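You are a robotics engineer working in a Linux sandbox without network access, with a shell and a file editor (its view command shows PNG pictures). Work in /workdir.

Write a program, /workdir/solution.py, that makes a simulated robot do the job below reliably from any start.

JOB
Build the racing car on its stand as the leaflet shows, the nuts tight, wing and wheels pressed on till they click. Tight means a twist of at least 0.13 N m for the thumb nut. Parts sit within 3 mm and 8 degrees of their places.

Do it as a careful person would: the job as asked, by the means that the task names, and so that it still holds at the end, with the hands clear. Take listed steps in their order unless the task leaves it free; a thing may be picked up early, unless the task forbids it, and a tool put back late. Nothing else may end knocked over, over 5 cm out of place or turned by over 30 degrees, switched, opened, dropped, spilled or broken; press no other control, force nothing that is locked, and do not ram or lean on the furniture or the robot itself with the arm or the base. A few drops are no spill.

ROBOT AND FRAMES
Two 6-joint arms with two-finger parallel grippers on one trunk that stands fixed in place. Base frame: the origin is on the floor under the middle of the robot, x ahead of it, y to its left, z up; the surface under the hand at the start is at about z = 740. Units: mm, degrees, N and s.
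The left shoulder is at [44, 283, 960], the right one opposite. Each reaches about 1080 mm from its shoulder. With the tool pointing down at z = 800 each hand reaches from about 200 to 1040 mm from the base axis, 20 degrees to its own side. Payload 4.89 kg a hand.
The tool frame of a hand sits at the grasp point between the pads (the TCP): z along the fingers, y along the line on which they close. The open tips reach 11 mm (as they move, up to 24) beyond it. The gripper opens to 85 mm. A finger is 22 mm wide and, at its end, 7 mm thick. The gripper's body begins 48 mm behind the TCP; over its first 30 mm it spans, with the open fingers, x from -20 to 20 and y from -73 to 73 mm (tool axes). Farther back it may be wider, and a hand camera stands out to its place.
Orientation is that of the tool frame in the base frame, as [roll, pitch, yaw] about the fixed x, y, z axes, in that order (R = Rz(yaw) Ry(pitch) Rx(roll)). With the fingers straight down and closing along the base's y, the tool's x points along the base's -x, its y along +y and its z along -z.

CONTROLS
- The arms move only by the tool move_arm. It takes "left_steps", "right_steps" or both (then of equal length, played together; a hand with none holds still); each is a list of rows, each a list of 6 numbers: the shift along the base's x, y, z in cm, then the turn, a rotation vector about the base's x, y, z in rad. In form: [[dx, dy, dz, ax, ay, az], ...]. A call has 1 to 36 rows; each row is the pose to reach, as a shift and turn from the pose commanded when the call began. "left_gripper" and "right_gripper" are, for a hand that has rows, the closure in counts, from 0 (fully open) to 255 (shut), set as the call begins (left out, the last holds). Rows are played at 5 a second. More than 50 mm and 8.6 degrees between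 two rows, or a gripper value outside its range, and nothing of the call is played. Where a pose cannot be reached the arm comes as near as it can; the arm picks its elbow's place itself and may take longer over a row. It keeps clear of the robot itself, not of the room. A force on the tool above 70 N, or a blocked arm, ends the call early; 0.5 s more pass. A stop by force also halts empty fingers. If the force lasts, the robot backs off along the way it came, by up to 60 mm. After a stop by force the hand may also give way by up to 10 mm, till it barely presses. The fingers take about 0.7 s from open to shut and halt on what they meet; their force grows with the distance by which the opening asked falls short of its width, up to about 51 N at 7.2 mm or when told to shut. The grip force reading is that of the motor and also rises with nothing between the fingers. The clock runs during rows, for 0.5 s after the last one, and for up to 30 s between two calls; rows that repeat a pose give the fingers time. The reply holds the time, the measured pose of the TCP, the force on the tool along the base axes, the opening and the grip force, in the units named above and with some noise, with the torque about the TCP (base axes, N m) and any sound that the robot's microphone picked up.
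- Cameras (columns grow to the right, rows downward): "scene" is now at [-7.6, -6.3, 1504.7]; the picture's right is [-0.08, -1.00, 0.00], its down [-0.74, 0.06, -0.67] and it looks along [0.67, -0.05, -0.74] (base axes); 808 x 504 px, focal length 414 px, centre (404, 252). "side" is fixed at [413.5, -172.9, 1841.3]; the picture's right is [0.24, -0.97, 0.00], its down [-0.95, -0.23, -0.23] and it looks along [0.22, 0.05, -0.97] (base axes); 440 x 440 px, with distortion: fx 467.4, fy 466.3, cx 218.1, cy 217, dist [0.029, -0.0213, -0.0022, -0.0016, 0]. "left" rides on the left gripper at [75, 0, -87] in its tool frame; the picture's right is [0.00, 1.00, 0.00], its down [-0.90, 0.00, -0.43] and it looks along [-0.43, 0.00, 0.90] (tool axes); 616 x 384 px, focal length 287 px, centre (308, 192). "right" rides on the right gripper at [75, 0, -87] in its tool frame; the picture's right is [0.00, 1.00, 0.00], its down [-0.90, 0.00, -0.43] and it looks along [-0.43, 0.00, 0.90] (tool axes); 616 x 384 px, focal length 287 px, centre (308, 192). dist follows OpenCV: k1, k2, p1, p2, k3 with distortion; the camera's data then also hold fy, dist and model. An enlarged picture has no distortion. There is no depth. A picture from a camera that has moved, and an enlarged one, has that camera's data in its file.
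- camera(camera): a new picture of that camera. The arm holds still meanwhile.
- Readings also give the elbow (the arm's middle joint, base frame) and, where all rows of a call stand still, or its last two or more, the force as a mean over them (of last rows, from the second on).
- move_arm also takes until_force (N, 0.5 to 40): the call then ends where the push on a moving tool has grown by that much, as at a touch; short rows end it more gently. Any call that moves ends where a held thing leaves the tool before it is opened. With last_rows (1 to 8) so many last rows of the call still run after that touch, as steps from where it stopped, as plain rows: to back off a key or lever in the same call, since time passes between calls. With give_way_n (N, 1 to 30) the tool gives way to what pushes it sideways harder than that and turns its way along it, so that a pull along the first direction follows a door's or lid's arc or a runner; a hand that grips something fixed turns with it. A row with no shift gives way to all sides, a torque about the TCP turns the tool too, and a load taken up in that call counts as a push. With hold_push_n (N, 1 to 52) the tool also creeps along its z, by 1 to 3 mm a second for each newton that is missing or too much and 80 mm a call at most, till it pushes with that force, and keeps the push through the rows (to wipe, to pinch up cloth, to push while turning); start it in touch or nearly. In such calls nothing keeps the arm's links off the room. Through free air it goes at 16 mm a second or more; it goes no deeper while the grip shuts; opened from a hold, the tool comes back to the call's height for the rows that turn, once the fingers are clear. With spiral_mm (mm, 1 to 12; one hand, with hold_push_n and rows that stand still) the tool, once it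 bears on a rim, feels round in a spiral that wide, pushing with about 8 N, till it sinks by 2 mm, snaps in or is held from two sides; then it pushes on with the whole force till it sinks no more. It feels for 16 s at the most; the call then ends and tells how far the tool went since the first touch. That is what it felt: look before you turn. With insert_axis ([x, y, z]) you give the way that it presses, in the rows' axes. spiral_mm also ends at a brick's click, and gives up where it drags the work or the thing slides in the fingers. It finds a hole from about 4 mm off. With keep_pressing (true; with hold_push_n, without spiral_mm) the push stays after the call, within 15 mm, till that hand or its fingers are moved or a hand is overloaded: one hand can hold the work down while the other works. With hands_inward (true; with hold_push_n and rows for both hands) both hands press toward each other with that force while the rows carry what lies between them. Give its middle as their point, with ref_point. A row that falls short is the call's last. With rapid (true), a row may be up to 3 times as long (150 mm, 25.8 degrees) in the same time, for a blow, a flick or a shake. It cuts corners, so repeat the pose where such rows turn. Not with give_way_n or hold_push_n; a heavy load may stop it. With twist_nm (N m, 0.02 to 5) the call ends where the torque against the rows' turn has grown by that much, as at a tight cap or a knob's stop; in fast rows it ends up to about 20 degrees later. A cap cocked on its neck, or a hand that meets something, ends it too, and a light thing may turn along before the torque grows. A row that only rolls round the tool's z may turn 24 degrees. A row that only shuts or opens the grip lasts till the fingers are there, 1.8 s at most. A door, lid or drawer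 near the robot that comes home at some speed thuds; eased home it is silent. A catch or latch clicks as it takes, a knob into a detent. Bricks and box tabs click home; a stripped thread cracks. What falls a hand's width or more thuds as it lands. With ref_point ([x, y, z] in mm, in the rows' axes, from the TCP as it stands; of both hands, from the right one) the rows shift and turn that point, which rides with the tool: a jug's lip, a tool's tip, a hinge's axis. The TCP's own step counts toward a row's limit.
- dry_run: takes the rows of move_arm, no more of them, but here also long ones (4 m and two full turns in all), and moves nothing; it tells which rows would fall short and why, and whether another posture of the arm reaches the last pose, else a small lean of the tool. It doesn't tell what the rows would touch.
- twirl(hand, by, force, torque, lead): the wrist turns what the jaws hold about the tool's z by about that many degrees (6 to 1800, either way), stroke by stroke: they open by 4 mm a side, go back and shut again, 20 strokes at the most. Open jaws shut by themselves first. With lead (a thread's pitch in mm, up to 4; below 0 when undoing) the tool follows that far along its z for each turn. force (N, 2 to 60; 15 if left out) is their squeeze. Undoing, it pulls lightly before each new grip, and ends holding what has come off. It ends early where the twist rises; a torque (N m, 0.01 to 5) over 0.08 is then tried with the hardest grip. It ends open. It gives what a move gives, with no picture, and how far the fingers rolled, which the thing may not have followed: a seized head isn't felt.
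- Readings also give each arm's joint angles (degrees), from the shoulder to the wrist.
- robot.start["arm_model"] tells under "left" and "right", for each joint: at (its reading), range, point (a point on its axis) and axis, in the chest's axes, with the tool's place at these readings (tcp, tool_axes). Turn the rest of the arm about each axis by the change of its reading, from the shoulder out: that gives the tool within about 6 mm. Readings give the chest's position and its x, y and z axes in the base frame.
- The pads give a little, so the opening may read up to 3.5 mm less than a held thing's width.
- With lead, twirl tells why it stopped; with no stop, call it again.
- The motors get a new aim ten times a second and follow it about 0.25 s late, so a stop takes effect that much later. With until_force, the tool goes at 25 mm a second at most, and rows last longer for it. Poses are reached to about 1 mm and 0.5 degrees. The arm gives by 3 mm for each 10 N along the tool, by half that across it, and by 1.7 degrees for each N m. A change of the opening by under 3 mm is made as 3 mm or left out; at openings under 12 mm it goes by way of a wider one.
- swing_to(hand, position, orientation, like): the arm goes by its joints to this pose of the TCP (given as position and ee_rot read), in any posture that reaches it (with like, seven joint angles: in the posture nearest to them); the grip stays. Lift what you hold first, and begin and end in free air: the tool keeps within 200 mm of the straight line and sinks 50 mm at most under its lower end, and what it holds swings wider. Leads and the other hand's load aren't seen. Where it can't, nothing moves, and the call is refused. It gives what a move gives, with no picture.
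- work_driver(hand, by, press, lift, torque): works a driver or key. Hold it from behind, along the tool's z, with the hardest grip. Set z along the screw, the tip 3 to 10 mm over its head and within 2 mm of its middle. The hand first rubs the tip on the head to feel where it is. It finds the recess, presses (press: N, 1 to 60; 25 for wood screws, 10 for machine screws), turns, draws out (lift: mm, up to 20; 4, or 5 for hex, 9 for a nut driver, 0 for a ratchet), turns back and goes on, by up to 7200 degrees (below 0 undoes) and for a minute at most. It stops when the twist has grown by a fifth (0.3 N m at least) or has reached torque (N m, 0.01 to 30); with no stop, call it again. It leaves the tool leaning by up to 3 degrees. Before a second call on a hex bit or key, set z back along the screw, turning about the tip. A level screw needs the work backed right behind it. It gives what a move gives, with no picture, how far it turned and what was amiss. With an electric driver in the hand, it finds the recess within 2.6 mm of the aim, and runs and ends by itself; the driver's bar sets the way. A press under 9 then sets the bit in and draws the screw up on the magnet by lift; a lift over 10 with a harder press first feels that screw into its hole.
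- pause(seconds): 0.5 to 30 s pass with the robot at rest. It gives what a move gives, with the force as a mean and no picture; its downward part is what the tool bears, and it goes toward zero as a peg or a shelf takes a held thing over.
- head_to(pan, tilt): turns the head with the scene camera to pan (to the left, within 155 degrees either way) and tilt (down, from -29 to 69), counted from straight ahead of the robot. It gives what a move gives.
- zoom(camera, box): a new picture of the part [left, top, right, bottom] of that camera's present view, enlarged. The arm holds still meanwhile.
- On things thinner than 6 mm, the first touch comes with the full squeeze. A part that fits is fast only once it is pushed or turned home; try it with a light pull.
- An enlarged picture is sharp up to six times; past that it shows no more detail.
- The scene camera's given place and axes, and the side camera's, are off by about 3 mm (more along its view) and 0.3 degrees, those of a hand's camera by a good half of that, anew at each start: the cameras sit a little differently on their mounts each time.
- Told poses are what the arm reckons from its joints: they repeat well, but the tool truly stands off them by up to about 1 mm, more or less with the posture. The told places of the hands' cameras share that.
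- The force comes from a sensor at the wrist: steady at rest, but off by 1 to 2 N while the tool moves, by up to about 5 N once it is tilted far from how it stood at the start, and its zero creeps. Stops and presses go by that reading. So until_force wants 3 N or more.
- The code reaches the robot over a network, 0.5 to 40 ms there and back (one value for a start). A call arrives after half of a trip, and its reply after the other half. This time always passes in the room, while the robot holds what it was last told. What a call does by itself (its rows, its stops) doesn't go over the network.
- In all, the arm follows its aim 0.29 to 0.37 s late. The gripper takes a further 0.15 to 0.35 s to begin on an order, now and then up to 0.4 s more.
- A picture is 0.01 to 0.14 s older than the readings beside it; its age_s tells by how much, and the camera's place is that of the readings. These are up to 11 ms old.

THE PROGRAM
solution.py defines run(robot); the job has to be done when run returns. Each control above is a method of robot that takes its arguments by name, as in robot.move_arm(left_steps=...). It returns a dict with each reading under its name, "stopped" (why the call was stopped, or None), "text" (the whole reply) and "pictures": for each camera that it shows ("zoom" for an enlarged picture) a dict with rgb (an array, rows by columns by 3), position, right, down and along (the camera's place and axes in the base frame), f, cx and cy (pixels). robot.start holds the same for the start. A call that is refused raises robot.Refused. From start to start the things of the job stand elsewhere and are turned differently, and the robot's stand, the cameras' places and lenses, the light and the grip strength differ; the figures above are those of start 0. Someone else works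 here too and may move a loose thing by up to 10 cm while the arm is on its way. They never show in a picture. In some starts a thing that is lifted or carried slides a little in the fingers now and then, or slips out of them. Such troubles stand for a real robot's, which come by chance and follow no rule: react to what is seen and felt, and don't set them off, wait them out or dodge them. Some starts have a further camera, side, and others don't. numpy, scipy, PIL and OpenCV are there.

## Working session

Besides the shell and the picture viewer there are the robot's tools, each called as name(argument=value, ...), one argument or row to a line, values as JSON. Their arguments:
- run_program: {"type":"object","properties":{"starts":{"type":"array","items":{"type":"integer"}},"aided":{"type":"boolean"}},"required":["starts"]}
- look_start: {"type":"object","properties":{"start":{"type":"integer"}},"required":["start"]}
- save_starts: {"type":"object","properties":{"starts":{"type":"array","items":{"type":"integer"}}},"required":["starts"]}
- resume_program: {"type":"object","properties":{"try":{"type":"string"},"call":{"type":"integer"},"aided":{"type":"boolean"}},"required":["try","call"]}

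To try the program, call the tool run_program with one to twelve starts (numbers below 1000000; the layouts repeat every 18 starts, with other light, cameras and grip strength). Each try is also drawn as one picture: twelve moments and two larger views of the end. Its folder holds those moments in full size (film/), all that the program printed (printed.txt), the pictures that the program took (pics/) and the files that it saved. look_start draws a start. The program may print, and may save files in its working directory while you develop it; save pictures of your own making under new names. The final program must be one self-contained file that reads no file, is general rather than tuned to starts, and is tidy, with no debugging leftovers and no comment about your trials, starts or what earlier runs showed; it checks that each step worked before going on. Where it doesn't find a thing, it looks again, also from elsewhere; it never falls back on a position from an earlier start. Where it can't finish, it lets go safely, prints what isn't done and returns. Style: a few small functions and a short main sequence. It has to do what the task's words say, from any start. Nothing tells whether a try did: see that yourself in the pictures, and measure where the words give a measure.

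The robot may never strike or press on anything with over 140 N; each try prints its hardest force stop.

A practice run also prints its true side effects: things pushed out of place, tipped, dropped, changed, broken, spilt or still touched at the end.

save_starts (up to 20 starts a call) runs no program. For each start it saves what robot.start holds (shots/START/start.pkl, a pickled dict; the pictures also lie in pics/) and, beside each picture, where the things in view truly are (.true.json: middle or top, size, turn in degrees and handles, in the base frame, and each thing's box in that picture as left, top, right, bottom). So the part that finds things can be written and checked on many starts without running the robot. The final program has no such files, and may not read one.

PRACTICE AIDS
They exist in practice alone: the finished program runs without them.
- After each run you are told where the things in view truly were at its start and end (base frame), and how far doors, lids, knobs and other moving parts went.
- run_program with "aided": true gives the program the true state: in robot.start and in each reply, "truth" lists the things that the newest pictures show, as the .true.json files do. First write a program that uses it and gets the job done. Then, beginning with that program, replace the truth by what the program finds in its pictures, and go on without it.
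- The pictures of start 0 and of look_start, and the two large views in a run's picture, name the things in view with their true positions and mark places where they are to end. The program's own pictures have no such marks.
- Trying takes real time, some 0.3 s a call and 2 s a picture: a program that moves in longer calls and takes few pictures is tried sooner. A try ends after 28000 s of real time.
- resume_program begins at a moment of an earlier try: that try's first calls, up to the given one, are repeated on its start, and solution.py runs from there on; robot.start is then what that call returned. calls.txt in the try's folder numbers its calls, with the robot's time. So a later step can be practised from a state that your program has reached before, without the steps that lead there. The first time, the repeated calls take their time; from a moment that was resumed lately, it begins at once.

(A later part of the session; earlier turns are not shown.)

```bash
cd /workdir; cat src/a_geometry.py src/b_models.py
```

```text
"""Builds the racing car on its stand, step by step as its leaflet shows.

Poses are 4x4 matrices; units are mm, degrees and N. Every thing is modelled as a few convex solids. The same
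models serve to find things by colour, to measure their poses by their edges, and to keep the hands clear of them.
"""
from contextlib import suppress
from dataclasses import dataclass
from functools import cache, cached_property
from itertools import chain, islice, product

import cv2
import numpy as np
from scipy.spatial.transform import Rotation


# ---------------------------------------------------------------- poses and solids

def shift(x=0.0, y=0.0, z=0.0):
    pose = np.eye(4)
    pose[:3, 3] = x, y, z
    return pose


def turn(axes, angles):
    pose = np.eye(4)
    pose[:3, :3] = Rotation.from_euler(axes, angles, degrees=True).as_matrix()
    return pose


def nudge(step):
    """The pose of a shift and a rotation vector (rad)."""
    pose = shift(*step[:3])
    pose[:3, :3] = Rotation.from_rotvec(step[3:]).as_matrix()
    return pose


def inverse(pose):
    return np.linalg.inv(pose)


def apply(pose, points):
    return np.asarray(points, float) @ pose[:3, :3].T + pose[:3, 3]


def heading(pose):
    return np.degrees(np.arctan2(pose[1, 0], pose[0, 0]))


def gap(a, b):
    """The shift and the rotation vector that lead from pose a to pose b."""
    return b[:3, 3] - a[:3, 3], Rotation.from_matrix(b[:3, :3] @ a[:3, :3].T).as_rotvec()


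def apart(a, b):
    """The distance and the angle between two poses."""
    move, spin = gap(a, b)
    return np.linalg.norm(move), np.degrees(np.linalg.norm(spin))


def unit(vectors):
    return vectors / np.maximum(np.linalg.norm(vectors, axis=-1, keepdims=True), 1e-9)


class Solid:
    """A convex outline swept along an axis. With low == high it is a mark on a face that looks along `facing`."""

    def __init__(self, outline, low, high, axis="z", colour=None, edges=True, facing=1):
        outline = np.array(outline, float)
        self.outline = outline[cv2.convexHull(outline.astype(np.float32), returnPoints=False).ravel()]
        self.low, self.high = sorted((low, high))
        self.roll, self.colour, self.edges, self.facing = ("xyz".index(axis) + 1) % 3, colour, edges, facing
        sides = np.roll(self.outline, -1, 0) - self.outline
        self.lengths = np.linalg.norm(sides, axis=1)
        self.along = self.place(unit(sides), 0)
        self.outward = self.place(unit(sides[:, ::-1] * [1, -1]), 0)
        self.up = self.place(np.zeros((1, 2)), 1)[0]
        self.corners = np.vstack([self.place(self.outline, self.low), self.place(self.outline, self.high)])
        self.least, self.most = self.corners.min(0), self.corners.max(0)

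    def place(self, flat, height):
        return np.roll(np.c_[flat, np.broadcast_to(height, len(flat))], self.roll, axis=1)

    def beyond(self, other, eye):
        """Whether it lies on a side of another solid that is turned away from the eye."""
        return ((self.least > other.most - 0.01) & (eye < self.least)
                | (self.most < other.least + 0.01) & (eye > self.most)).any()

    def planes(self):
        normals = np.vstack([self.outward, self.up, -self.up])
        return np.c_[normals, (normals @ self.corners.T).max(1)]

    def edge_samples(self, spacing):
        """Rows of a point, the edge's direction, the normals of both faces, and whether the edge is sharp."""
        rows, flat = [], self.low == self.high
        ends = np.cumsum(self.lengths)
        count = max(int(ends[-1] / spacing), 12)
        for run in (np.arange(count) + 0.5) * ends[-1] / count:
            i = np.searchsorted(ends, run)
            foot = self.corners[i] + self.along[i] * (run - ends[i] + self.lengths[i])
            if flat:
                rows.append([*foot, *self.along[i], *self.up * self.facing, *self.up * self.facing, 1])
            else:
                rows.append([*foot, *self.along[i], *self.outward[i], *-self.up, 1])
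                rows.append([*foot + self.up * (self.high - self.low), *self.along[i], *self.outward[i], *self.up, 1])
        for i, rise in product(range(len(ends)), np.arange(spacing / 2, self.high - self.low, spacing)):
            a, b = self.outward[i - 1], self.outward[i]
            rows.append([*self.corners[i] + self.up * rise, *self.up, *a, *b, a @ b < 0.75])
        return rows


def rounded(u0, u1, v0, v1, radius, steps=4):
    arc = np.linspace(0, np.pi / 2, steps + 1)
    middles = ((u1 - radius, v1 - radius), (u0 + radius, v1 - radius), (u0 + radius, v0 + radius),
               (u1 - radius, v0 + radius))
    points = [(u + radius * np.cos(a + k * np.pi / 2), v + radius * np.sin(a + k * np.pi / 2))
              for k, (u, v) in enumerate(middles) for a in arc]
    return np.unique(np.round(points, 3), axis=0)


def box(x0, x1, y0, y1, z0, z1, colour=None, radius=0.0, **options):
    return Solid(rounded(*sorted((x0, x1)), *sorted((y0, y1)), radius), z0, z1, "z", colour, **options)


def rod(axis, u, v, radius, low, high, colour=None, **options):
    """A cylinder; u and v are the two coordinates that follow its axis in the order x, y, z."""
    outline = rounded(u - radius, u + radius, v - radius, v + radius, radius, 4 if radius < 6 else 7)
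    return Solid(outline, low, high, axis, colour, **options)


class Model:
    """The shape of a thing in its own frame; its main body comes first."""

    def __init__(self, *solids, spacing=1.5):
        self.solids, self.spacing = solids, spacing
        self.bodies = [s for s in solids if s.high > s.low]
        planes = [s.planes() for s in self.bodies]
        self.planes = np.vstack(planes).astype(np.float32)
        self.first = np.cumsum([0] + [len(p) for p in planes[:-1]])
        self.corners = np.vstack([s.corners for s in self.bodies])
        self.low, self.high = self.corners.min(0), self.corners.max(0)
        self.middle, self.reach = (self.low + self.high) / 2, np.linalg.norm(self.high - self.low) / 2

    @cached_property
    def edges(self):
        return np.array([row for s in self.solids if s.edges for row in s.edge_samples(self.spacing)])

    @cached_property
    def points(self):
        return np.vstack([self.corners[::2], [row[:3] for s in self.bodies for row in s.edge_samples(7)]])

    def distance(self, points):
        """How far points lie outside the model at least; below zero inside."""
        heights = points.astype(np.float32) @ self.planes[:, :3].T - self.planes[:, 3]
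        return np.maximum.reduceat(heights, self.first, axis=1).min(1)

    def hides(self, eye, points):
        """Which points lie behind the model as seen from the eye."""
        rays = (points - eye).astype(np.float32)
        slope = rays @ self.planes[:, :3].T + np.float32(1e-6)
        cross = (self.planes[:, 3] - 0.05 - self.planes[:, :3] @ eye).astype(np.float32) / slope
        enter = np.maximum.reduceat(np.where(slope < 0, cross, 0), self.first, axis=1)
        leave = np.minimum.reduceat(np.where(slope > 0, cross, 1), self.first, axis=1)
        return ((np.minimum(leave, 1) - enter) * np.linalg.norm(rays, axis=1)[:, None] > 0.3).any(1)


def collide(one, pose_one, other, pose_other, margin):
    """Whether two models come nearer to each other than the margin."""
    if np.linalg.norm(apply(pose_one, one.middle) - apply(pose_other, other.middle)) > one.reach + other.reach + margin:
        return False
    relative = inverse(pose_other) @ pose_one
    for source, target, pose in ((one, other, relative), (other, one, inverse(relative))):
        points = apply(pose, source.points)
        points = points[((points > target.low - margin) & (points < target.high + margin)).all(1)]
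        if len(points) and target.distance(points).min() < margin:
            return True
    return False


# ---------------------------------------------------------------- the kit

BOTH = (-1, 1)


def pocket(x, y, half_x, half_y, top):
    """A walled recess on the deck for a part of this half length and half width."""
    a, b = half_x + 0.45, half_y + 0.45
    rims = [box(x - a - w, x + a + w, y - b - w, y + b + w, z, z) for w, z in
            ((3.1, top), (3.1, 43), (0, 43), (0, top - 1.15))]
    ends = [box(x + s * (a + 0.1), x + s * (a + 3), y - b - 3, y + b + 3, 43, top - 1.15, edges=False) for s in BOTH]
    sides = [box(x - a, x + a, y + s * (b + 0.1), y + s * (b + 3), 43, top - 1.15, edges=False) for s in BOTH]
    return rims + ends + sides


def axle_unit(s):
    """Gearbox, tower, hubs, shock absorbers and axles at the front (-1) or the rear (1)."""
    solids = [box(s * 88.3, s * 111.4, -17.6, 17.6, 43, 67.4, "dark", 2),
              box(s * 91.1, s * 108.8, -49.8, 49.8, 43, 47.1, "dark", 1),
              box(s * 111.8, s * 114.3, -30.8, 30.8, 63.5, 87.4, "dark"),
              box(s * 97, s * 103, -47, 47, 53, 65, edges=False)]
    for t in BOTH:
        solids += [box(s * 93, s * 106.9, t * 46.5, t * 55.4, 44.1, 66.6, "dark", 2),
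                   box(s * 108, s * 111, t * 31, t * 52, 62, 67.4, edges=False),
                   rod("y", 55.9, s * 100, 3, t * 55.4, t * 70.5), rod("z", s * 100.1, t * 11, 1.65, 67.7, 67.7)]
    return solids


# The chassis's frame lies on the table under the middle of the stand, with x towards the car's rear.
STUDS = ((-73, 24), (45, 24))
CHASSIS = Model(
    box(-87.8, 87.8, -45.6, 45.6, 40, 43, "dark", 3), box(-136.7, -87.8, -22.8, 22.8, 40, 43, "dark", 2),
    box(87.8, 114, -22.8, 22.8, 40, 43, edges=False), box(114.2, 129.8, -29, 29, 86.5, 89.8, "dark", 1),
    *pocket(-14, 24, 48, 17, 49.8), *pocket(-56, -25, 17, 8, 49.8), *pocket(-12, -25, 15, 11, 49.8),
    *pocket(28, -25, 15, 13, 49.8), *pocket(70, 0, 13, 22, 55.8), *axle_unit(-1), *axle_unit(1),
    rod("z", 69, -37, 6.45, 43, 58.6), *[rod("z", x, y, 4.1, 43, 64.9) for x, y in STUDS],
    *[rod("z", x, y, 1.95, 64.9, 76) for x, y in STUDS], *[rod("z", 124, s * 22, 2.75, 89.8, 100) for s in BOTH],
    *[rod("z", -128, s * 15, 2.75, 43, 66) for s in BOTH], spacing=2.5)
STAND = Model(box(-60.4, 60.4, -48, 48, 0, 8), box(-47, 47, -36, 36, 8, 40), box(-35, 35, -54.5, 54.5, 28, 42.5))
LEAFLET = Model(Solid([(0, 180), (265, 325), (265, 327), (0, 374)], -210, 210, "y", "white"), spacing=8)
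RACK = Model(box(-38, 38, -24, 42, -36, -22))
BLOCK = Model(rod("z", 0, 0, 27, -8, 2), rod("z", 0, 0, 9, 2, 14))

# A part's frame has the chassis's axes once the part is in place.
CONTROLLER = Model(box(-14.95, 14.95, -12.9, 12.9, 0, 14, "dark", 1.5),
                   *[box(-13.65, 13.65, k * 3.84 - 0.9, k * 3.84 + 0.9, 14, 22.75, "red") for k in range(-3, 4)])
RECEIVER = Model(box(-14.85, 14.85, -10.85, 10.85, 0, 18.45, "yellow", 1.5),
                 box(8.5, 13.6, -8.55, 8.55, 18.75, 18.75, "dark"), box(-12, 5.1, -8.55, 8.55, 18.5, 18.5, "white"))
SERVO = Model(box(-16.95, 16.95, -7.9, 7.9, 0, 27.5, "purple", 1.5), rod("z", -8, 0, 5.3, 27.5, 31, "dark"),
              box(-22.9, -2.9, -3.1, 3.1, 31, 33.3, "white", 2.8))
MOTOR = Model(rod("y", 13, 0, 13.05, -13.8, 13.8, "green"), rod("y", 13, 0, 4.2, -22, 22),
              *[rod("y", 13, 0, 12.9, s * 13.8, s * 20.65, "metal") for s in BOTH])
BATTERY = Model(box(-47.8, 47.8, -16.85, 16.85, 0, 21.9, "white", 2),
                *[box(s * 7.4, s * 36.6, -16.95, 16.95, 1.5, 22, "blue") for s in BOTH])
STRAP = Model(box(-66, 66, -8, 8, 0, 3.2, "orange", 3), box(-21.8, 21.8, -5.8, 5.8, 3.2, 14.5, "orange", 1.5),
              *[rod("z", s * 59, 0, 2.55, 3.2, 3.2) for s in BOTH])
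NUT = Model(rod("z", 0, 0, 9.45, 2.9, 12.9, "yellow"), rod("z", 0, 0, 6, 0, 2.9, "yellow"),
            rod("z", 0, 0, 2.2, 12.95, 12.95), rod("z", 0, 0, 2.2, -0.05, -0.05, facing=-1), spacing=1.0)
AERIAL = Model(rod("z", 0, 0, 3, 0, 16), rod("z", 0, 0, 4.9, 16, 34, "dark"),
               rod("z", 0, 0, 1.9, 34, 112, "pink"), rod("z", 0, 0, 2.5, 112, 120, "dark"))
WING = Model(box(-17, 15, -52, 52, 0, 4, "white"), box(-14.8, 14.7, -4.85, 4.85, 4, 16, "white", 1),
             Solid([(0, 15), (4, 15), (12, 27.6), (9, 27.6)], -52, 52, "y", "white"),
             *[Solid([(0, -17), (7.2, -17), (20.1, 6.1), (20.1, 29), (0, 29)], s * 52, s * 55, "y", "red")
               for s in BOTH], *[rod("z", 0, s * 22, 3.1, 4, 4) for s in BOTH])
BUMPER = Model(box(-10, 10, -46, 46, 0, 16.35, "grey", 9), *[rod("z", 0, s * 15, 3.2, 16.4, 16.4) for s in BOTH])
WHEEL = Model(rod("y", 0, 0, 27.7, -10.3, 10.3, "dark"), rod("y", 0, 0, 25.9, -11.9, 11.9, "dark"),
              rod("y", 0, 0, 18.9, -11.95, -11.95, "yellow", facing=-1), rod("y", 0, 0, 18.9, 11.95, 11.95, "dark"))


# ---------------------------------------------------------------- the gripper

WIDEST = 85.2
CAMERA = shift(75, 0, -87) @ turn("zy", (90, -25.5))
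# The camera's case, the plug and the wrist, with room to spare.
BULK = Model(box(40, 102, -24, 24, -125, -76), box(-58, -30, -21, 21, -127, -77), rod("z", 0, 0, 44, -305, -96))


def tip(opening):
    """How far the finger tips reach beyond the tool's origin."""
    return np.sqrt(57.5 ** 2 - (opening / 2 - 5.5) ** 2) - 33


@cache
def gripper(opening):
    inner, end, shut = opening / 2, tip(opening), 1 - opening / WIDEST
    knuckle = (70 - 8 * shut ** 2, -92 + 25 * shut)
    solids = [Solid([(-20, -48), (20, -48), (43, -80), (43, -100), (-43, -100), (-43, -80)], -20, 20, "x"),
              rod("z", 0, 0, 38, -205, -98), box(-54, -30, -17, 17, -123, -81), box(30, 70, -6, 6, -127, -100)]
    for s in BOTH:
        links = [(inner, end - 38), (inner + 13, end - 37), (inner + 31, end - 44), (knuckle[0] + 1, knuckle[1] + 4),
                 (knuckle[0] - 5, knuckle[1] - 5), (14, -86), (8, -80)]
        solids += [box(-11, 11, s * inner, s * (inner + 7.5), end - 37.5, end),
                   box(-7.5, 7.5, s * (inner + 7), s * (inner + 13.5), end - 40, end - 6),
                   Solid([(s * y, z) for y, z in links], -17, 17, "x")]
    return Model(*solids)


def pads(opening):
    """The edges of both finger tips that the hand's camera sees."""
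    inner, end = opening / 2, tip(opening)
    face = [(end - 37.5, -11), (end - 37.5, 11), *rounded(end - 20, end, -11, 11, 3.6)]
    return Model(*[Solid(face, s * inner, s * (inner + 1.45), "y") for s in BOTH],
                 *[Solid(rounded(*sorted((s * (inner + 1.45), s * (inner + 6.65))), end - 37.45, end - 3.6, 0), 11, 11, "x")
                   for s in BOTH], spacing=0.7)
```

```bash
cd /workdir; cat src/c_vision.py src/d_motion.py
```

```text
# ---------------------------------------------------------------- seeing

WOOD = np.array([190, 160, 115])
# Ranges of hue, saturation and brightness, once the table top has been given the colour WOOD.
# Further ranges are what a colour looks like in glare or in deep shade.
COLOURS = {"wood": [(26, 50, 0.22, 0.56, 0.25, 9)],
           "yellow": [(31, 64, 0.6, 1, 0.14, 9), (47, 75, 0.3, 1, 0.78, 9), (38, 70, 0.2, 1, 0.96, 9)],
           "orange": [(12, 32, 0.56, 1, 0.2, 9), (8, 25, 0.33, 1, 0.6, 9)],
           "red": [(-16, 14, 0.42, 1, 0.12, 9)], "pink": [(-45, 3, 0.25, 1, 0.3, 9)],
           "purple": [(250, 318, 0.22, 1, 0.12, 9)], "green": [(90, 155, 0.25, 1, 0.12, 9)],
           "blue": [(200, 238, 0.3, 1, 0.12, 9), (200, 245, 0.15, 1, 0.8, 9)],
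           "white": [(0, 360, 0, 0.22, 0.45, 9)], "grey": [(0, 360, 0, 0.26, 0.1, 0.75)],
           "metal": [(0, 360, 0, 0.45, 0, 9)],
           "dark": [(0, 360, 0, 0.3, 0, 0.45), (0, 360, 0, 0.42, 0, 0.25), (0, 360, 0, 1, 0, 0.14)]}


def coloured(rgb, colour):
    hue, saturation, value = cv2.split(cv2.cvtColor(np.maximum(rgb, 0) / np.float32(255), cv2.COLOR_RGB2HSV))
    return np.any([((hue - h0) % 360 <= h1 - h0) & (s0 <= saturation) & (saturation <= s1) & (v0 <= value)
                   & (value <= v1) for h0, h1, s0, s1, v0, v1 in COLOURS[colour]], axis=0)


class View:
    """A picture and the pose of its camera. `blockers` are the models and poses of known things that may hide others."""

    def __init__(self, rgb, focal, centre, pose, blockers=()):
        self.rgb, self.focal, self.centre, self.pose = rgb, focal, np.array(centre, float), pose
        self.blockers, self.size = list(blockers), np.array(rgb.shape[1::-1])

    def behind(self, blockers):
        return View(self.rgb, self.focal, self.centre, self.pose, blockers)

    def local(self, pose, points):
        return apply(inverse(self.pose) @ pose, points)

    def pixels(self, local):
        return local[..., :2] / np.maximum(local[..., 2:], 1) * self.focal + self.centre

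    def cut(self, point, radius, grain):
        """A small view of all within the radius of a point, with pixels of `grain` mm there."""
        local = self.local(np.eye(4), point)
        scale = local[2] / self.focal / grain
        half = int(radius * np.linalg.norm(local) / local[2] / grain)
        corner = half - self.pixels(local) * scale
        rgb = cv2.GaussianBlur(self.rgb, (0, 0), 0.4 / scale) if scale < 0.7 else self.rgb
        rgb = cv2.warpAffine(rgb, np.c_[np.eye(2) * scale, corner], (2 * half + 1,) * 2, borderValue=(-1, -1, -1))
        return View(rgb, self.focal * scale, self.centre * scale + corner, self.pose, self.blockers)

    def paint(self, model, pose, canvas, ink):
        """Draws the solids of a model, each with the value that `ink` gives for it, if any."""
        relative, eye = inverse(self.pose) @ pose, apply(inverse(pose), self.pose[:3, 3])
        for solid in sorted(model.solids, key=lambda solid: not solid.beyond(model.solids[0], eye)):
            corners, value = apply(relative, solid.corners), ink(solid)
            front, back = corners[corners[:, 2] > 10], corners[corners[:, 2] <= 10]
            if not value or not len(front):
                continue
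            cuts = front[:, None] + (back - front[:, None]) * (front[:, None, 2:] - 10) / (front[:, None] - back)[..., 2:]
            outline = self.pixels(np.vstack([front, cuts.reshape(-1, 3)]))
            cv2.fillConvexPoly(canvas, cv2.convexHull(np.round(outline * 8).astype(np.int32)), value, shift=3)
        return canvas

    def hidden(self, level):
        """Where the picture shows nothing, or a known thing that reaches higher than the level."""
        canvas = np.uint8(self.rgb[..., 0] < 0)
        for model, pose in self.blockers:
            self.paint(model, pose, canvas, lambda solid: int(apply(pose, solid.corners)[:, 2].max() > level))
        return cv2.dilate(canvas, np.ones((3, 3))) > 0

    def from_above(self, mask, points):
        """The values of a mask where these points of the room appear."""
        spots = self.pixels(self.local(np.eye(4), points)).astype(np.float32)
        shown = np.float32(mask & ~self.hidden(points[0, 0, 2]))
        return cv2.remap(shown, spots[..., 0], spots[..., 1], cv2.INTER_LINEAR)

    def visible(self, model, pose, most=700):
        """The edge samples of a model that should show in this picture."""
        edges, eye = model.edges, apply(inverse(pose), self.pose[:3, 3])
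        first, second = ((edges[:, k:k + 3] * (eye - edges[:, :3])).sum(1) > 0 for k in (6, 9))
        local = self.local(pose, edges[:, :3])
        inside = (np.abs(self.pixels(local) - self.size / 2) < self.size / 2 - 6).all(1) & (local[:, 2] > 30)
        edges = edges[inside & np.where(edges[:, 12] > 0, first | second, first != second)]
        edges = edges[np.unique(np.linspace(0, len(edges) - 1, min(most, len(edges))).astype(int))]
        for other, where in [(model, pose), *(b for b in self.blockers if b[0] is not model)]:
            to_other = inverse(where)
            edges = edges[~other.hides(apply(to_other, self.pose[:3, 3]), apply(to_other @ pose, edges[:, :3]))]
        return edges


class Camera:
    """Takes the pictures of one camera, tinted so that the table top has the colour WOOD."""

    def __init__(self, robot, name):
        self.robot, self.name, self.first, self.gains = robot, name, robot.start["pictures"][name], None

    def view(self, picture, pose):
        rgb = picture["rgb"].astype(np.float32)
        sample = rgb[::4, ::4]
        if self.gains is None:
            warm = sample[(sample[..., 0] > 90) & (sample[..., 0] > 1.25 * sample[..., 2])]
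            self.gains = np.float32(WOOD / np.median(warm, axis=0) if len(warm) > 400 else (1, 1, 1))
        wood = sample[coloured(sample * self.gains, "wood")] * self.gains
        exposure = WOOD[0] / np.percentile(wood[:, 0], 60) if len(wood) > 400 else 1
        centre = picture["cx"] - 0.5, picture["cy"] - 0.5
        return View(rgb * self.gains * np.float32(exposure), picture["f"], centre, pose)

    def snap(self, pose, points=None):
        """A new view from the camera at this pose; given points, an enlarged one that shows them."""
        if points is None:
            return self.view(self.robot.camera(camera=self.name)["pictures"][self.name], pose)
        whole = View(self.first["rgb"], self.first["f"], (self.first["cx"], self.first["cy"]), pose)
        spots = whole.pixels(whole.local(np.eye(4), points))
        span = whole.size * np.clip((np.ptp(spots, axis=0) / whole.size).max(), 0.25, 1)
        corner = np.clip((spots.min(0) + spots.max(0) - span) / 2, 0, whole.size - span)
        frame = [int(edge) for edge in (*corner, *corner + span)]
        return self.view(self.robot.zoom(camera=self.name, box=frame)["pictures"]["zoom"], pose)


def around(point, radius):
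    """Points on a ball, to frame a picture with."""
    return point + radius * np.vstack([np.eye(3), -np.eye(3), unit(np.array(list(product(BOTH, repeat=3))))])


PROFILE = np.arange(-17, 18)


def edge_evidence(view, edges, pose, reach):
    """Looks across each edge sample for steps in the picture.

    Gives the samples in the camera's frame, the direction across each, the mm per profile step, and per step the
    exact place and the weight of a colour step there.
    """
    local = view.local(pose, edges[:, :3])
    spots, scale = view.pixels(local), view.focal / local[:, 2]
    along = unit(view.pixels(view.local(pose, edges[:, :3] + 0.1 * edges[:, 3:6])) - spots)
    across = along[:, ::-1] * [1, -1]
    stride = max(0.8, reach * np.median(scale) / 14)
    smooth = cv2.GaussianBlur(np.sqrt(view.rgb + 8) * 20, (0, 0), stride)
    line = spots[:, None] + across[:, None] * PROFILE[:, None] * stride
    lines = [np.float32(line + along[:, None] * k * stride) for k in (-2.5, 0, 2.5)]
    left, middle, right = (cv2.remap(smooth, g[..., 0], g[..., 1], cv2.INTER_LINEAR, borderMode=cv2.BORDER_REPLICATE)
                           for g in lines)
    profile = (left + middle + right) / 3
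    slope = np.linalg.norm(profile[:, 2:] - profile[:, :-2], axis=2) / 2
    before, here, after = slope[:, :-2], slope[:, 1:-1], slope[:, 2:]
    peak = (here > before) & (here >= after)
    places = PROFILE[2:-2] + peak * (before - after) / np.minimum(2 * (before - 2 * here + after), -1e-6)
    strength = np.maximum(here - np.linalg.norm(left - right, axis=2)[:, 2:-2] / 5, 0) ** 3
    direction = np.c_[across, -(across * local[:, :2]).sum(1) / local[:, 2]]
    return local, direction, stride / scale, places, peak * strength / (strength + 3.5 ** 3)


def edge_rows(sights, pivot, motion, correction, reach):
    """Stacks the evidence of all sights with how each edge moves as the thing (6) and the camera's mount (6) do."""
    stacks = []
    for view, model, pose, moves in sights:
        view = View(view.rgb, view.focal, view.centre, view.pose @ correction, view.blockers)
        pose = motion @ pose if moves else pose
        edges = view.visible(model, pose)
        if len(edges) > 5:
            local, direction, *evidence = edge_evidence(view, edges, pose, reach)
            to_pivot = inverse(motion @ pivot) @ view.pose
            point, way = apply(to_pivot, local), direction @ to_pivot[:3, :3].T * moves
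            stacks.append((np.c_[way, np.cross(point, way), -direction, -np.cross(local, direction)], *evidence))
    return [np.concatenate(column) for column in zip(*stacks)]


def best_guess(slopes, grain, weights, spread):
    """Of many random steps within the spread, the one that puts most edges on colour steps."""
    steps = np.random.default_rng(0).uniform(-1.6, 1.6, (3000, len(spread))) * spread
    steps *= np.linspace(0, 1, len(steps))[:, None] ** 0.2
    some = np.arange(0, len(grain), len(grain) // 300 + 1)
    near = np.pad(cv2.GaussianBlur(np.float32(weights[some]), (7, 1), 1.4), ((0, 0), (1, 1)), constant_values=0.03)
    index = np.clip(np.round(steps @ slopes[some].T / grain[some]) + near.shape[1] // 2, 0, near.shape[1] - 1)
    scores = near[np.arange(len(some)), index.astype(int)].mean(1)
    return steps[np.argmax(scores * (1 - 0.01 * ((steps / spread) ** 2).sum(1)))]


def align(sights, pivot, spread, mount_spread=(0,) * 6):
    """Moves a thing until its edges lie on those in the pictures.

    A sight is a view, a model, its pose and whether it moves with the thing. The spreads say how far the thing may be
    off along and about the pivot's axes, and the camera on its mount (mm, degrees). Gives the thing's motion in the
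    base frame, the mount's correction, and the share of the edges that were found.
    """
    spread = np.maximum(np.r_[spread, mount_spread], 1e-3) * np.tile(np.repeat([1, np.pi / 180], 3), 2)
    widest = 2 * max(spread[:3].max(), spread[6:9].max(), 1)
    state, share = np.zeros(12), 0.0
    for stage, reach in enumerate((widest, widest / 2, 1.4, 0.9, 0.6)):
        rows = edge_rows(sights, pivot, pivot @ nudge(state[:6]) @ inverse(pivot), nudge(state[6:]), reach)
        if not rows:
            break
        slopes, grain, places, weights = rows
        step = best_guess(slopes, grain, weights, spread) if stage == 0 else np.zeros(12)
        for width in np.geomspace(0.25 * reach, 0.15 * reach, 5):
            width = np.maximum(width, 0.8 * grain)
            miss = places * grain[:, None] - (slopes @ step)[:, None]
            pull = weights * np.exp(-0.5 * (miss / width[:, None]) ** 2)
            total = pull.sum(1)
            weighted = slopes.T * total / (total + 0.15) / width ** 2 / 8
            step += np.linalg.solve(weighted @ slopes + np.diag(spread ** -2),
                                    weighted @ ((pull * miss).sum(1) / (total + 1e-9)) - (state + step) / spread ** 2)
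        state, share = state + step, np.minimum(total, 1).mean()
    return pivot @ nudge(state[:6]) @ inverse(pivot), nudge(state[6:]), share


def measure(views, model, pose, spread, pivot=None):
    """The pose of a thing that is roughly known, and the share of its edges that were found."""
    pivot = shift(*apply(pose, model.middle)) if pivot is None else pivot
    motion, _, share = align([(view, model, pose, True) for view in views], pivot, spread)
    return motion @ pose, share


def likeness(view, model, colour, poses, slack):
    """How well the model's colours match at each pose, shifted level by up to the slack; best first, with the poses."""
    grain = max(0.8, model.reach / 45)
    middle = apply(poses[0], model.middle)
    patch = view.cut(middle, model.reach + 6 + slack, grain)
    names = list(dict.fromkeys([colour] + [solid.colour for solid in model.solids if solid.colour]))
    inks = {name: number + 1 for number, name in enumerate(names)}
    hidden = patch.hidden(middle[2])
    masks = np.float32(np.dstack([np.where(hidden, 0.3, coloured(patch.rgb, name)) for name in names]))
    border, found = int(slack / grain), []
    for pose in poses:
        drawn = patch.paint(model, pose, np.zeros(masks.shape[:2], np.uint8), lambda solid: inks.get(solid.colour))
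        areas = np.float32(drawn[..., None] == np.arange(1, len(names) + 1))
        roots = np.sqrt(areas.sum((0, 1)) + 10)
        template = areas / roots / (areas.sum((0, 1)) / roots + 1e-6).sum()
        ring = (cv2.dilate(drawn, np.ones((9, 9))) > 0) & (cv2.dilate(drawn, np.ones((3, 3))) == 0)
        template[..., 0] -= 0.7 * ring / max(ring.sum(), 1)
        template = template[border:len(template) - border, border:len(template) - border]
        _, score, _, spot = cv2.minMaxLoc(cv2.matchTemplate(masks, np.float32(template), cv2.TM_CCORR))
        pixel = patch.pixels(patch.local(pose, model.middle)) + spot - border
        ray = patch.pose[:3, :3] @ np.r_[(pixel - patch.centre) / patch.focal, 1]
        start, eye = apply(pose, model.middle), patch.pose[:3, 3]
        found.append((score, shift(*eye + ray * (start[2] - eye[2]) / ray[2] - start) @ pose))
    return sorted(found, key=lambda item: -item[0])


TABLE = 740.0
TABLE_GRID = np.stack(np.meshgrid(np.arange(200.0, 1150, 3), np.arange(-660.0, 660, 3), TABLE), -1)[:, :, 0]


def colour_spots(view, colour, height, size, most):
    """Points at a height over the table where a colour stands out most from its surroundings, at least `size` apart."""
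    points = TABLE_GRID + (0, 0, height)
    mask = view.from_above(coloured(view.rgb, colour), points)
    amount = cv2.GaussianBlur(mask, (0, 0), size / 9) - cv2.blur(mask, (size, size))
    spots = []
    while len(spots) < most and amount.max() > 0.06:
        spots.append(points[np.unravel_index(amount.argmax(), amount.shape)])
        amount[np.linalg.norm(points - spots[-1], axis=2) < size] = 0
    return spots


def verdict(views, model, colour, pose, spread=(2, 2, 0, 0, 0, 4)):
    """How well a thing shows at a pose that is about right, by its colours and edges, and its exact pose."""
    pose, share = measure(views, model, pose, spread)
    return np.mean([likeness(view, model, colour, [pose], 0)[0][0] + share for view in views]) / 2, pose


def recognise(views, model, colour, point, rests, slack):
    """The best match of a thing near a point of the table, as a score and a pose; `rests` are its ways to lie."""
    matches = []
    for rest, period in rests:
        poses = [shift(*point) @ turn("z", yaw) @ rest for yaw in range(0, period, 10)]
        poses = [shift(*point[:2] - apply(pose, model.middle)[:2]) @ pose for pose in poses]
        ranked = likeness(views[0], model, colour, poses, slack)
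        for _ in range(3):
            matches += ranked[:1]
            ranked = [match for match in ranked if 35 < apart(match[1], ranked[0][1])[1] < period - 35]
    best = max(matches, key=lambda match: match[0])
    results = [verdict(views, model, colour, pose, (3.5, 3.5, 0, 0, 0, 5))
               for score, pose in matches if score > max(0.25, best[0] - 0.12)]
    return max(results, key=lambda result: result[0], default=(0.0, best[1]))


# ---------------------------------------------------------------- the arms

DOWN = turn("y", 180)


class Trouble(Exception):
    """A step did not go as planned."""


class Hopeless(Exception):
    """The job cannot be finished."""


def posture(sign, tool):
    """The centres of the wrist's housings and its roll angle at a pose of the tool, or None out of reach."""
    shoulder, wrist = np.array([60, 420 * sign, 960]), apply(tool, (0, 0, -242))
    way = wrist - shoulder
    if np.hypot(*way[:2]) < 220:
        return None
    swing = np.arctan2(way[1], way[0]) + sign * np.arcsin(134 / np.hypot(*way[:2]))
    across = np.array([-np.sin(swing), np.cos(swing), 0])
    x, y, z = tool[:3, 2]
    link = np.array([-z * across[1], z * across[0], x * across[1] - y * across[0]])
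    housing = wrist - 100 * unit(link)
    forearm = housing + 134 * sign * across
    roll = np.degrees(np.arctan2(link @ tool[:3, 1], -link @ tool[:3, 0]))
    if np.linalg.norm(link) < 0.45 or abs(roll) > 171 or not 230 < np.linalg.norm(forearm - shoulder) < 800:
        return None
    return np.array([wrist, housing, forearm]), roll


def straight(sign, start, goal, step):
    """Poses on the line to the goal, with the wrist rolling the way that its range allows; None out of reach."""
    relative = Rotation.from_matrix(start[:3, :3].T @ goal[:3, :3])
    quat = relative.as_quat(canonical=True)
    twist = 2 * np.arctan2(quat[2], quat[3])
    swing = (relative * Rotation.from_rotvec((0, 0, -twist))).as_rotvec()
    move = goal[:3, 3] - start[:3, 3]
    for roll in (twist, twist - np.copysign(2 * np.pi, twist)):
        count = int(max(np.linalg.norm(move) / step, np.hypot(np.linalg.norm(swing), roll) / 0.14)) + 1
        poses = [shift(*move * k) @ start @ nudge([0, 0, 0, *swing * k]) @ nudge([0, 0, 0, 0, 0, roll * k])
                 for k in np.arange(1, count + 1) / count]
        postures = [posture(sign, pose) for pose in poses]
        before = posture(sign, start)
        if all(postures) and np.abs(np.diff([p[1] for p in [before or postures[0], *postures]])).max() < 90:
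            return poses
    return None


def play(robot, paths, opening=None, **options):
    """Moves hands through poses that lie a row apart; returns the last reply."""
    for first in range(0, max(map(len, paths.values())), 36):
        for hand, poses in paths.items():
            steps = [gap(hand.aim, pose) for pose in poses[first:first + 36]]
            options[hand.side + "_steps"] = [np.r_[move / 10, spin].tolist() for move, spin in steps]
            if opening is not None:
                options[hand.side + "_gripper"] = int(round(255 * np.clip(1 - opening / WIDEST, 0, 1)))
        reply = robot.move_arm(**options)
        for hand, poses in paths.items():
            hand.aim = poses[first:first + 36][-1]
            hand.read(reply)
        if reply["stopped"]:
            break
    return reply


class Hand:
    """One arm with its gripper and camera.

    `aim` is the commanded pose of the tool and `pose` the measured one. While it has a `load`, `hold` is the tool's
    pose in the frame of that thing. From among things, `way_out` is the free pose to draw back to.
    """

    def __init__(self, robot, side):
        self.robot, self.side, self.sign = robot, side, 1 if side == "left" else -1
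        self.camera, self.mount = Camera(robot, side), CAMERA
        self.load = self.hold = self.width = self.way_out = self.idle_force = None
        self.clicked = False
        self.read(robot.start)
        self.aim = self.pose

    def read(self, reply):
        self.pose = shift(*reply[self.side + "_position"]) @ turn("xyz", reply[self.side + "_ee_rot"])
        self.opening = reply[self.side + "_opening"]
        self.force = np.array(reply.get(self.side + "_mean force", reply[self.side + "_contact_force"]))
        self.clicked |= any(sound in str(reply.get("heard")) for sound in ("snap", "click"))
        if reply.get("stopped"):
            self.aim = self.pose

    def holds(self):
        return self.width - min(7, self.width / 2) < self.opening < self.width + 3

    def check_load(self, reply):
        if self.load and ("left the tool" in (reply["stopped"] or "") or not self.holds()):
            raise Trouble(f"the {self.load.kind.name} slipped out of the fingers")

    def follow(self, poses, opening=None):
        """Moves through poses in free air, and corrects the last one if need be."""
        for _ in range(2):
            reply = play(self.robot, {self: poses + poses[-1:]}, opening)
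            self.check_load(reply)
            distance, angle = apart(self.pose, poses[-1])
            if reply["stopped"] or distance > 3 and np.linalg.norm(self.force) > 9:
                raise Trouble(f"the {self.side} arm met something")
            if distance < 3 and angle < 2:
                return
            self.aim = self.pose
            poses = self.line(poses[-1], 10)
        raise Trouble(f"the {self.side} arm did not arrive")

    def line(self, goal, step):
        poses = straight(self.sign, self.aim, goal, step)
        if poses is None:
            raise Trouble(f"the {self.side} arm cannot reach that far")
        return poses

    def move(self, goal, step=20):
        self.follow(self.line(goal, step))

    def feel(self, goal, force, step):
        """Moves gently to the goal; returns whether it touched something on the way."""
        start, way = self.aim, unit(gap(self.aim, goal)[0])
        reply = play(self.robot, {self: self.line(goal, step)}, until_force=force)
        self.check_load(reply)
        if "on the row's line" in (reply["stopped"] or ""):
            self.aim = shift(*way * (way @ gap(start, self.pose)[0])) @ start
        return bool(reply["stopped"])

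    def bring(self, goal):
        """Moves the load to a pose near by, and works off what the joints' friction leaves undone."""
        self.move(goal @ self.hold, 5)
        for _ in range(3):
            miss = gap(self.carried().pose, goal)[0]
            if np.linalg.norm(miss) < 0.3:
                return
            self.move(shift(*miss) @ self.aim)

    def grip(self, opening):
        play(self.robot, {self: [self.aim] * 5}, opening)

    def draw_back(self):
        if self.way_out is not None:
            self.move(self.way_out)
            self.way_out = None

    def look(self, *frames):
        """Lets the arm settle and takes a view for each frame of points, a whole picture for None."""
        self.read(self.robot.pause(seconds=0.5))
        if max(apart(self.aim, self.pose)) > 1.2:
            self.aim = self.pose
        return [self.camera.snap(self.pose @ self.mount, points) for points in frames]

    def calibrate(self):
        """Finds how the camera sits on its mount from where it sees the finger tips."""
        sights = []
        for opening in (12, 40, 85):
            self.grip(opening)
            view, = self.look(apply(self.pose, np.vstack([pads(85).corners, pads(12).corners])))
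            sights.append((view, pads(self.opening), self.pose, False))
        self.mount = self.mount @ align(sights, self.pose, (0,) * 6, (2, 2, 3, 0.12, 0.15, 0.15))[1]

    def carried(self):
        return Thing(self.load.kind, self.pose @ inverse(self.hold))

    def shapes(self):
        carried = [(self.load.kind.model, self.carried().pose)] if self.load else []
        return [(gripper(round(self.opening)), self.pose), *carried]
```

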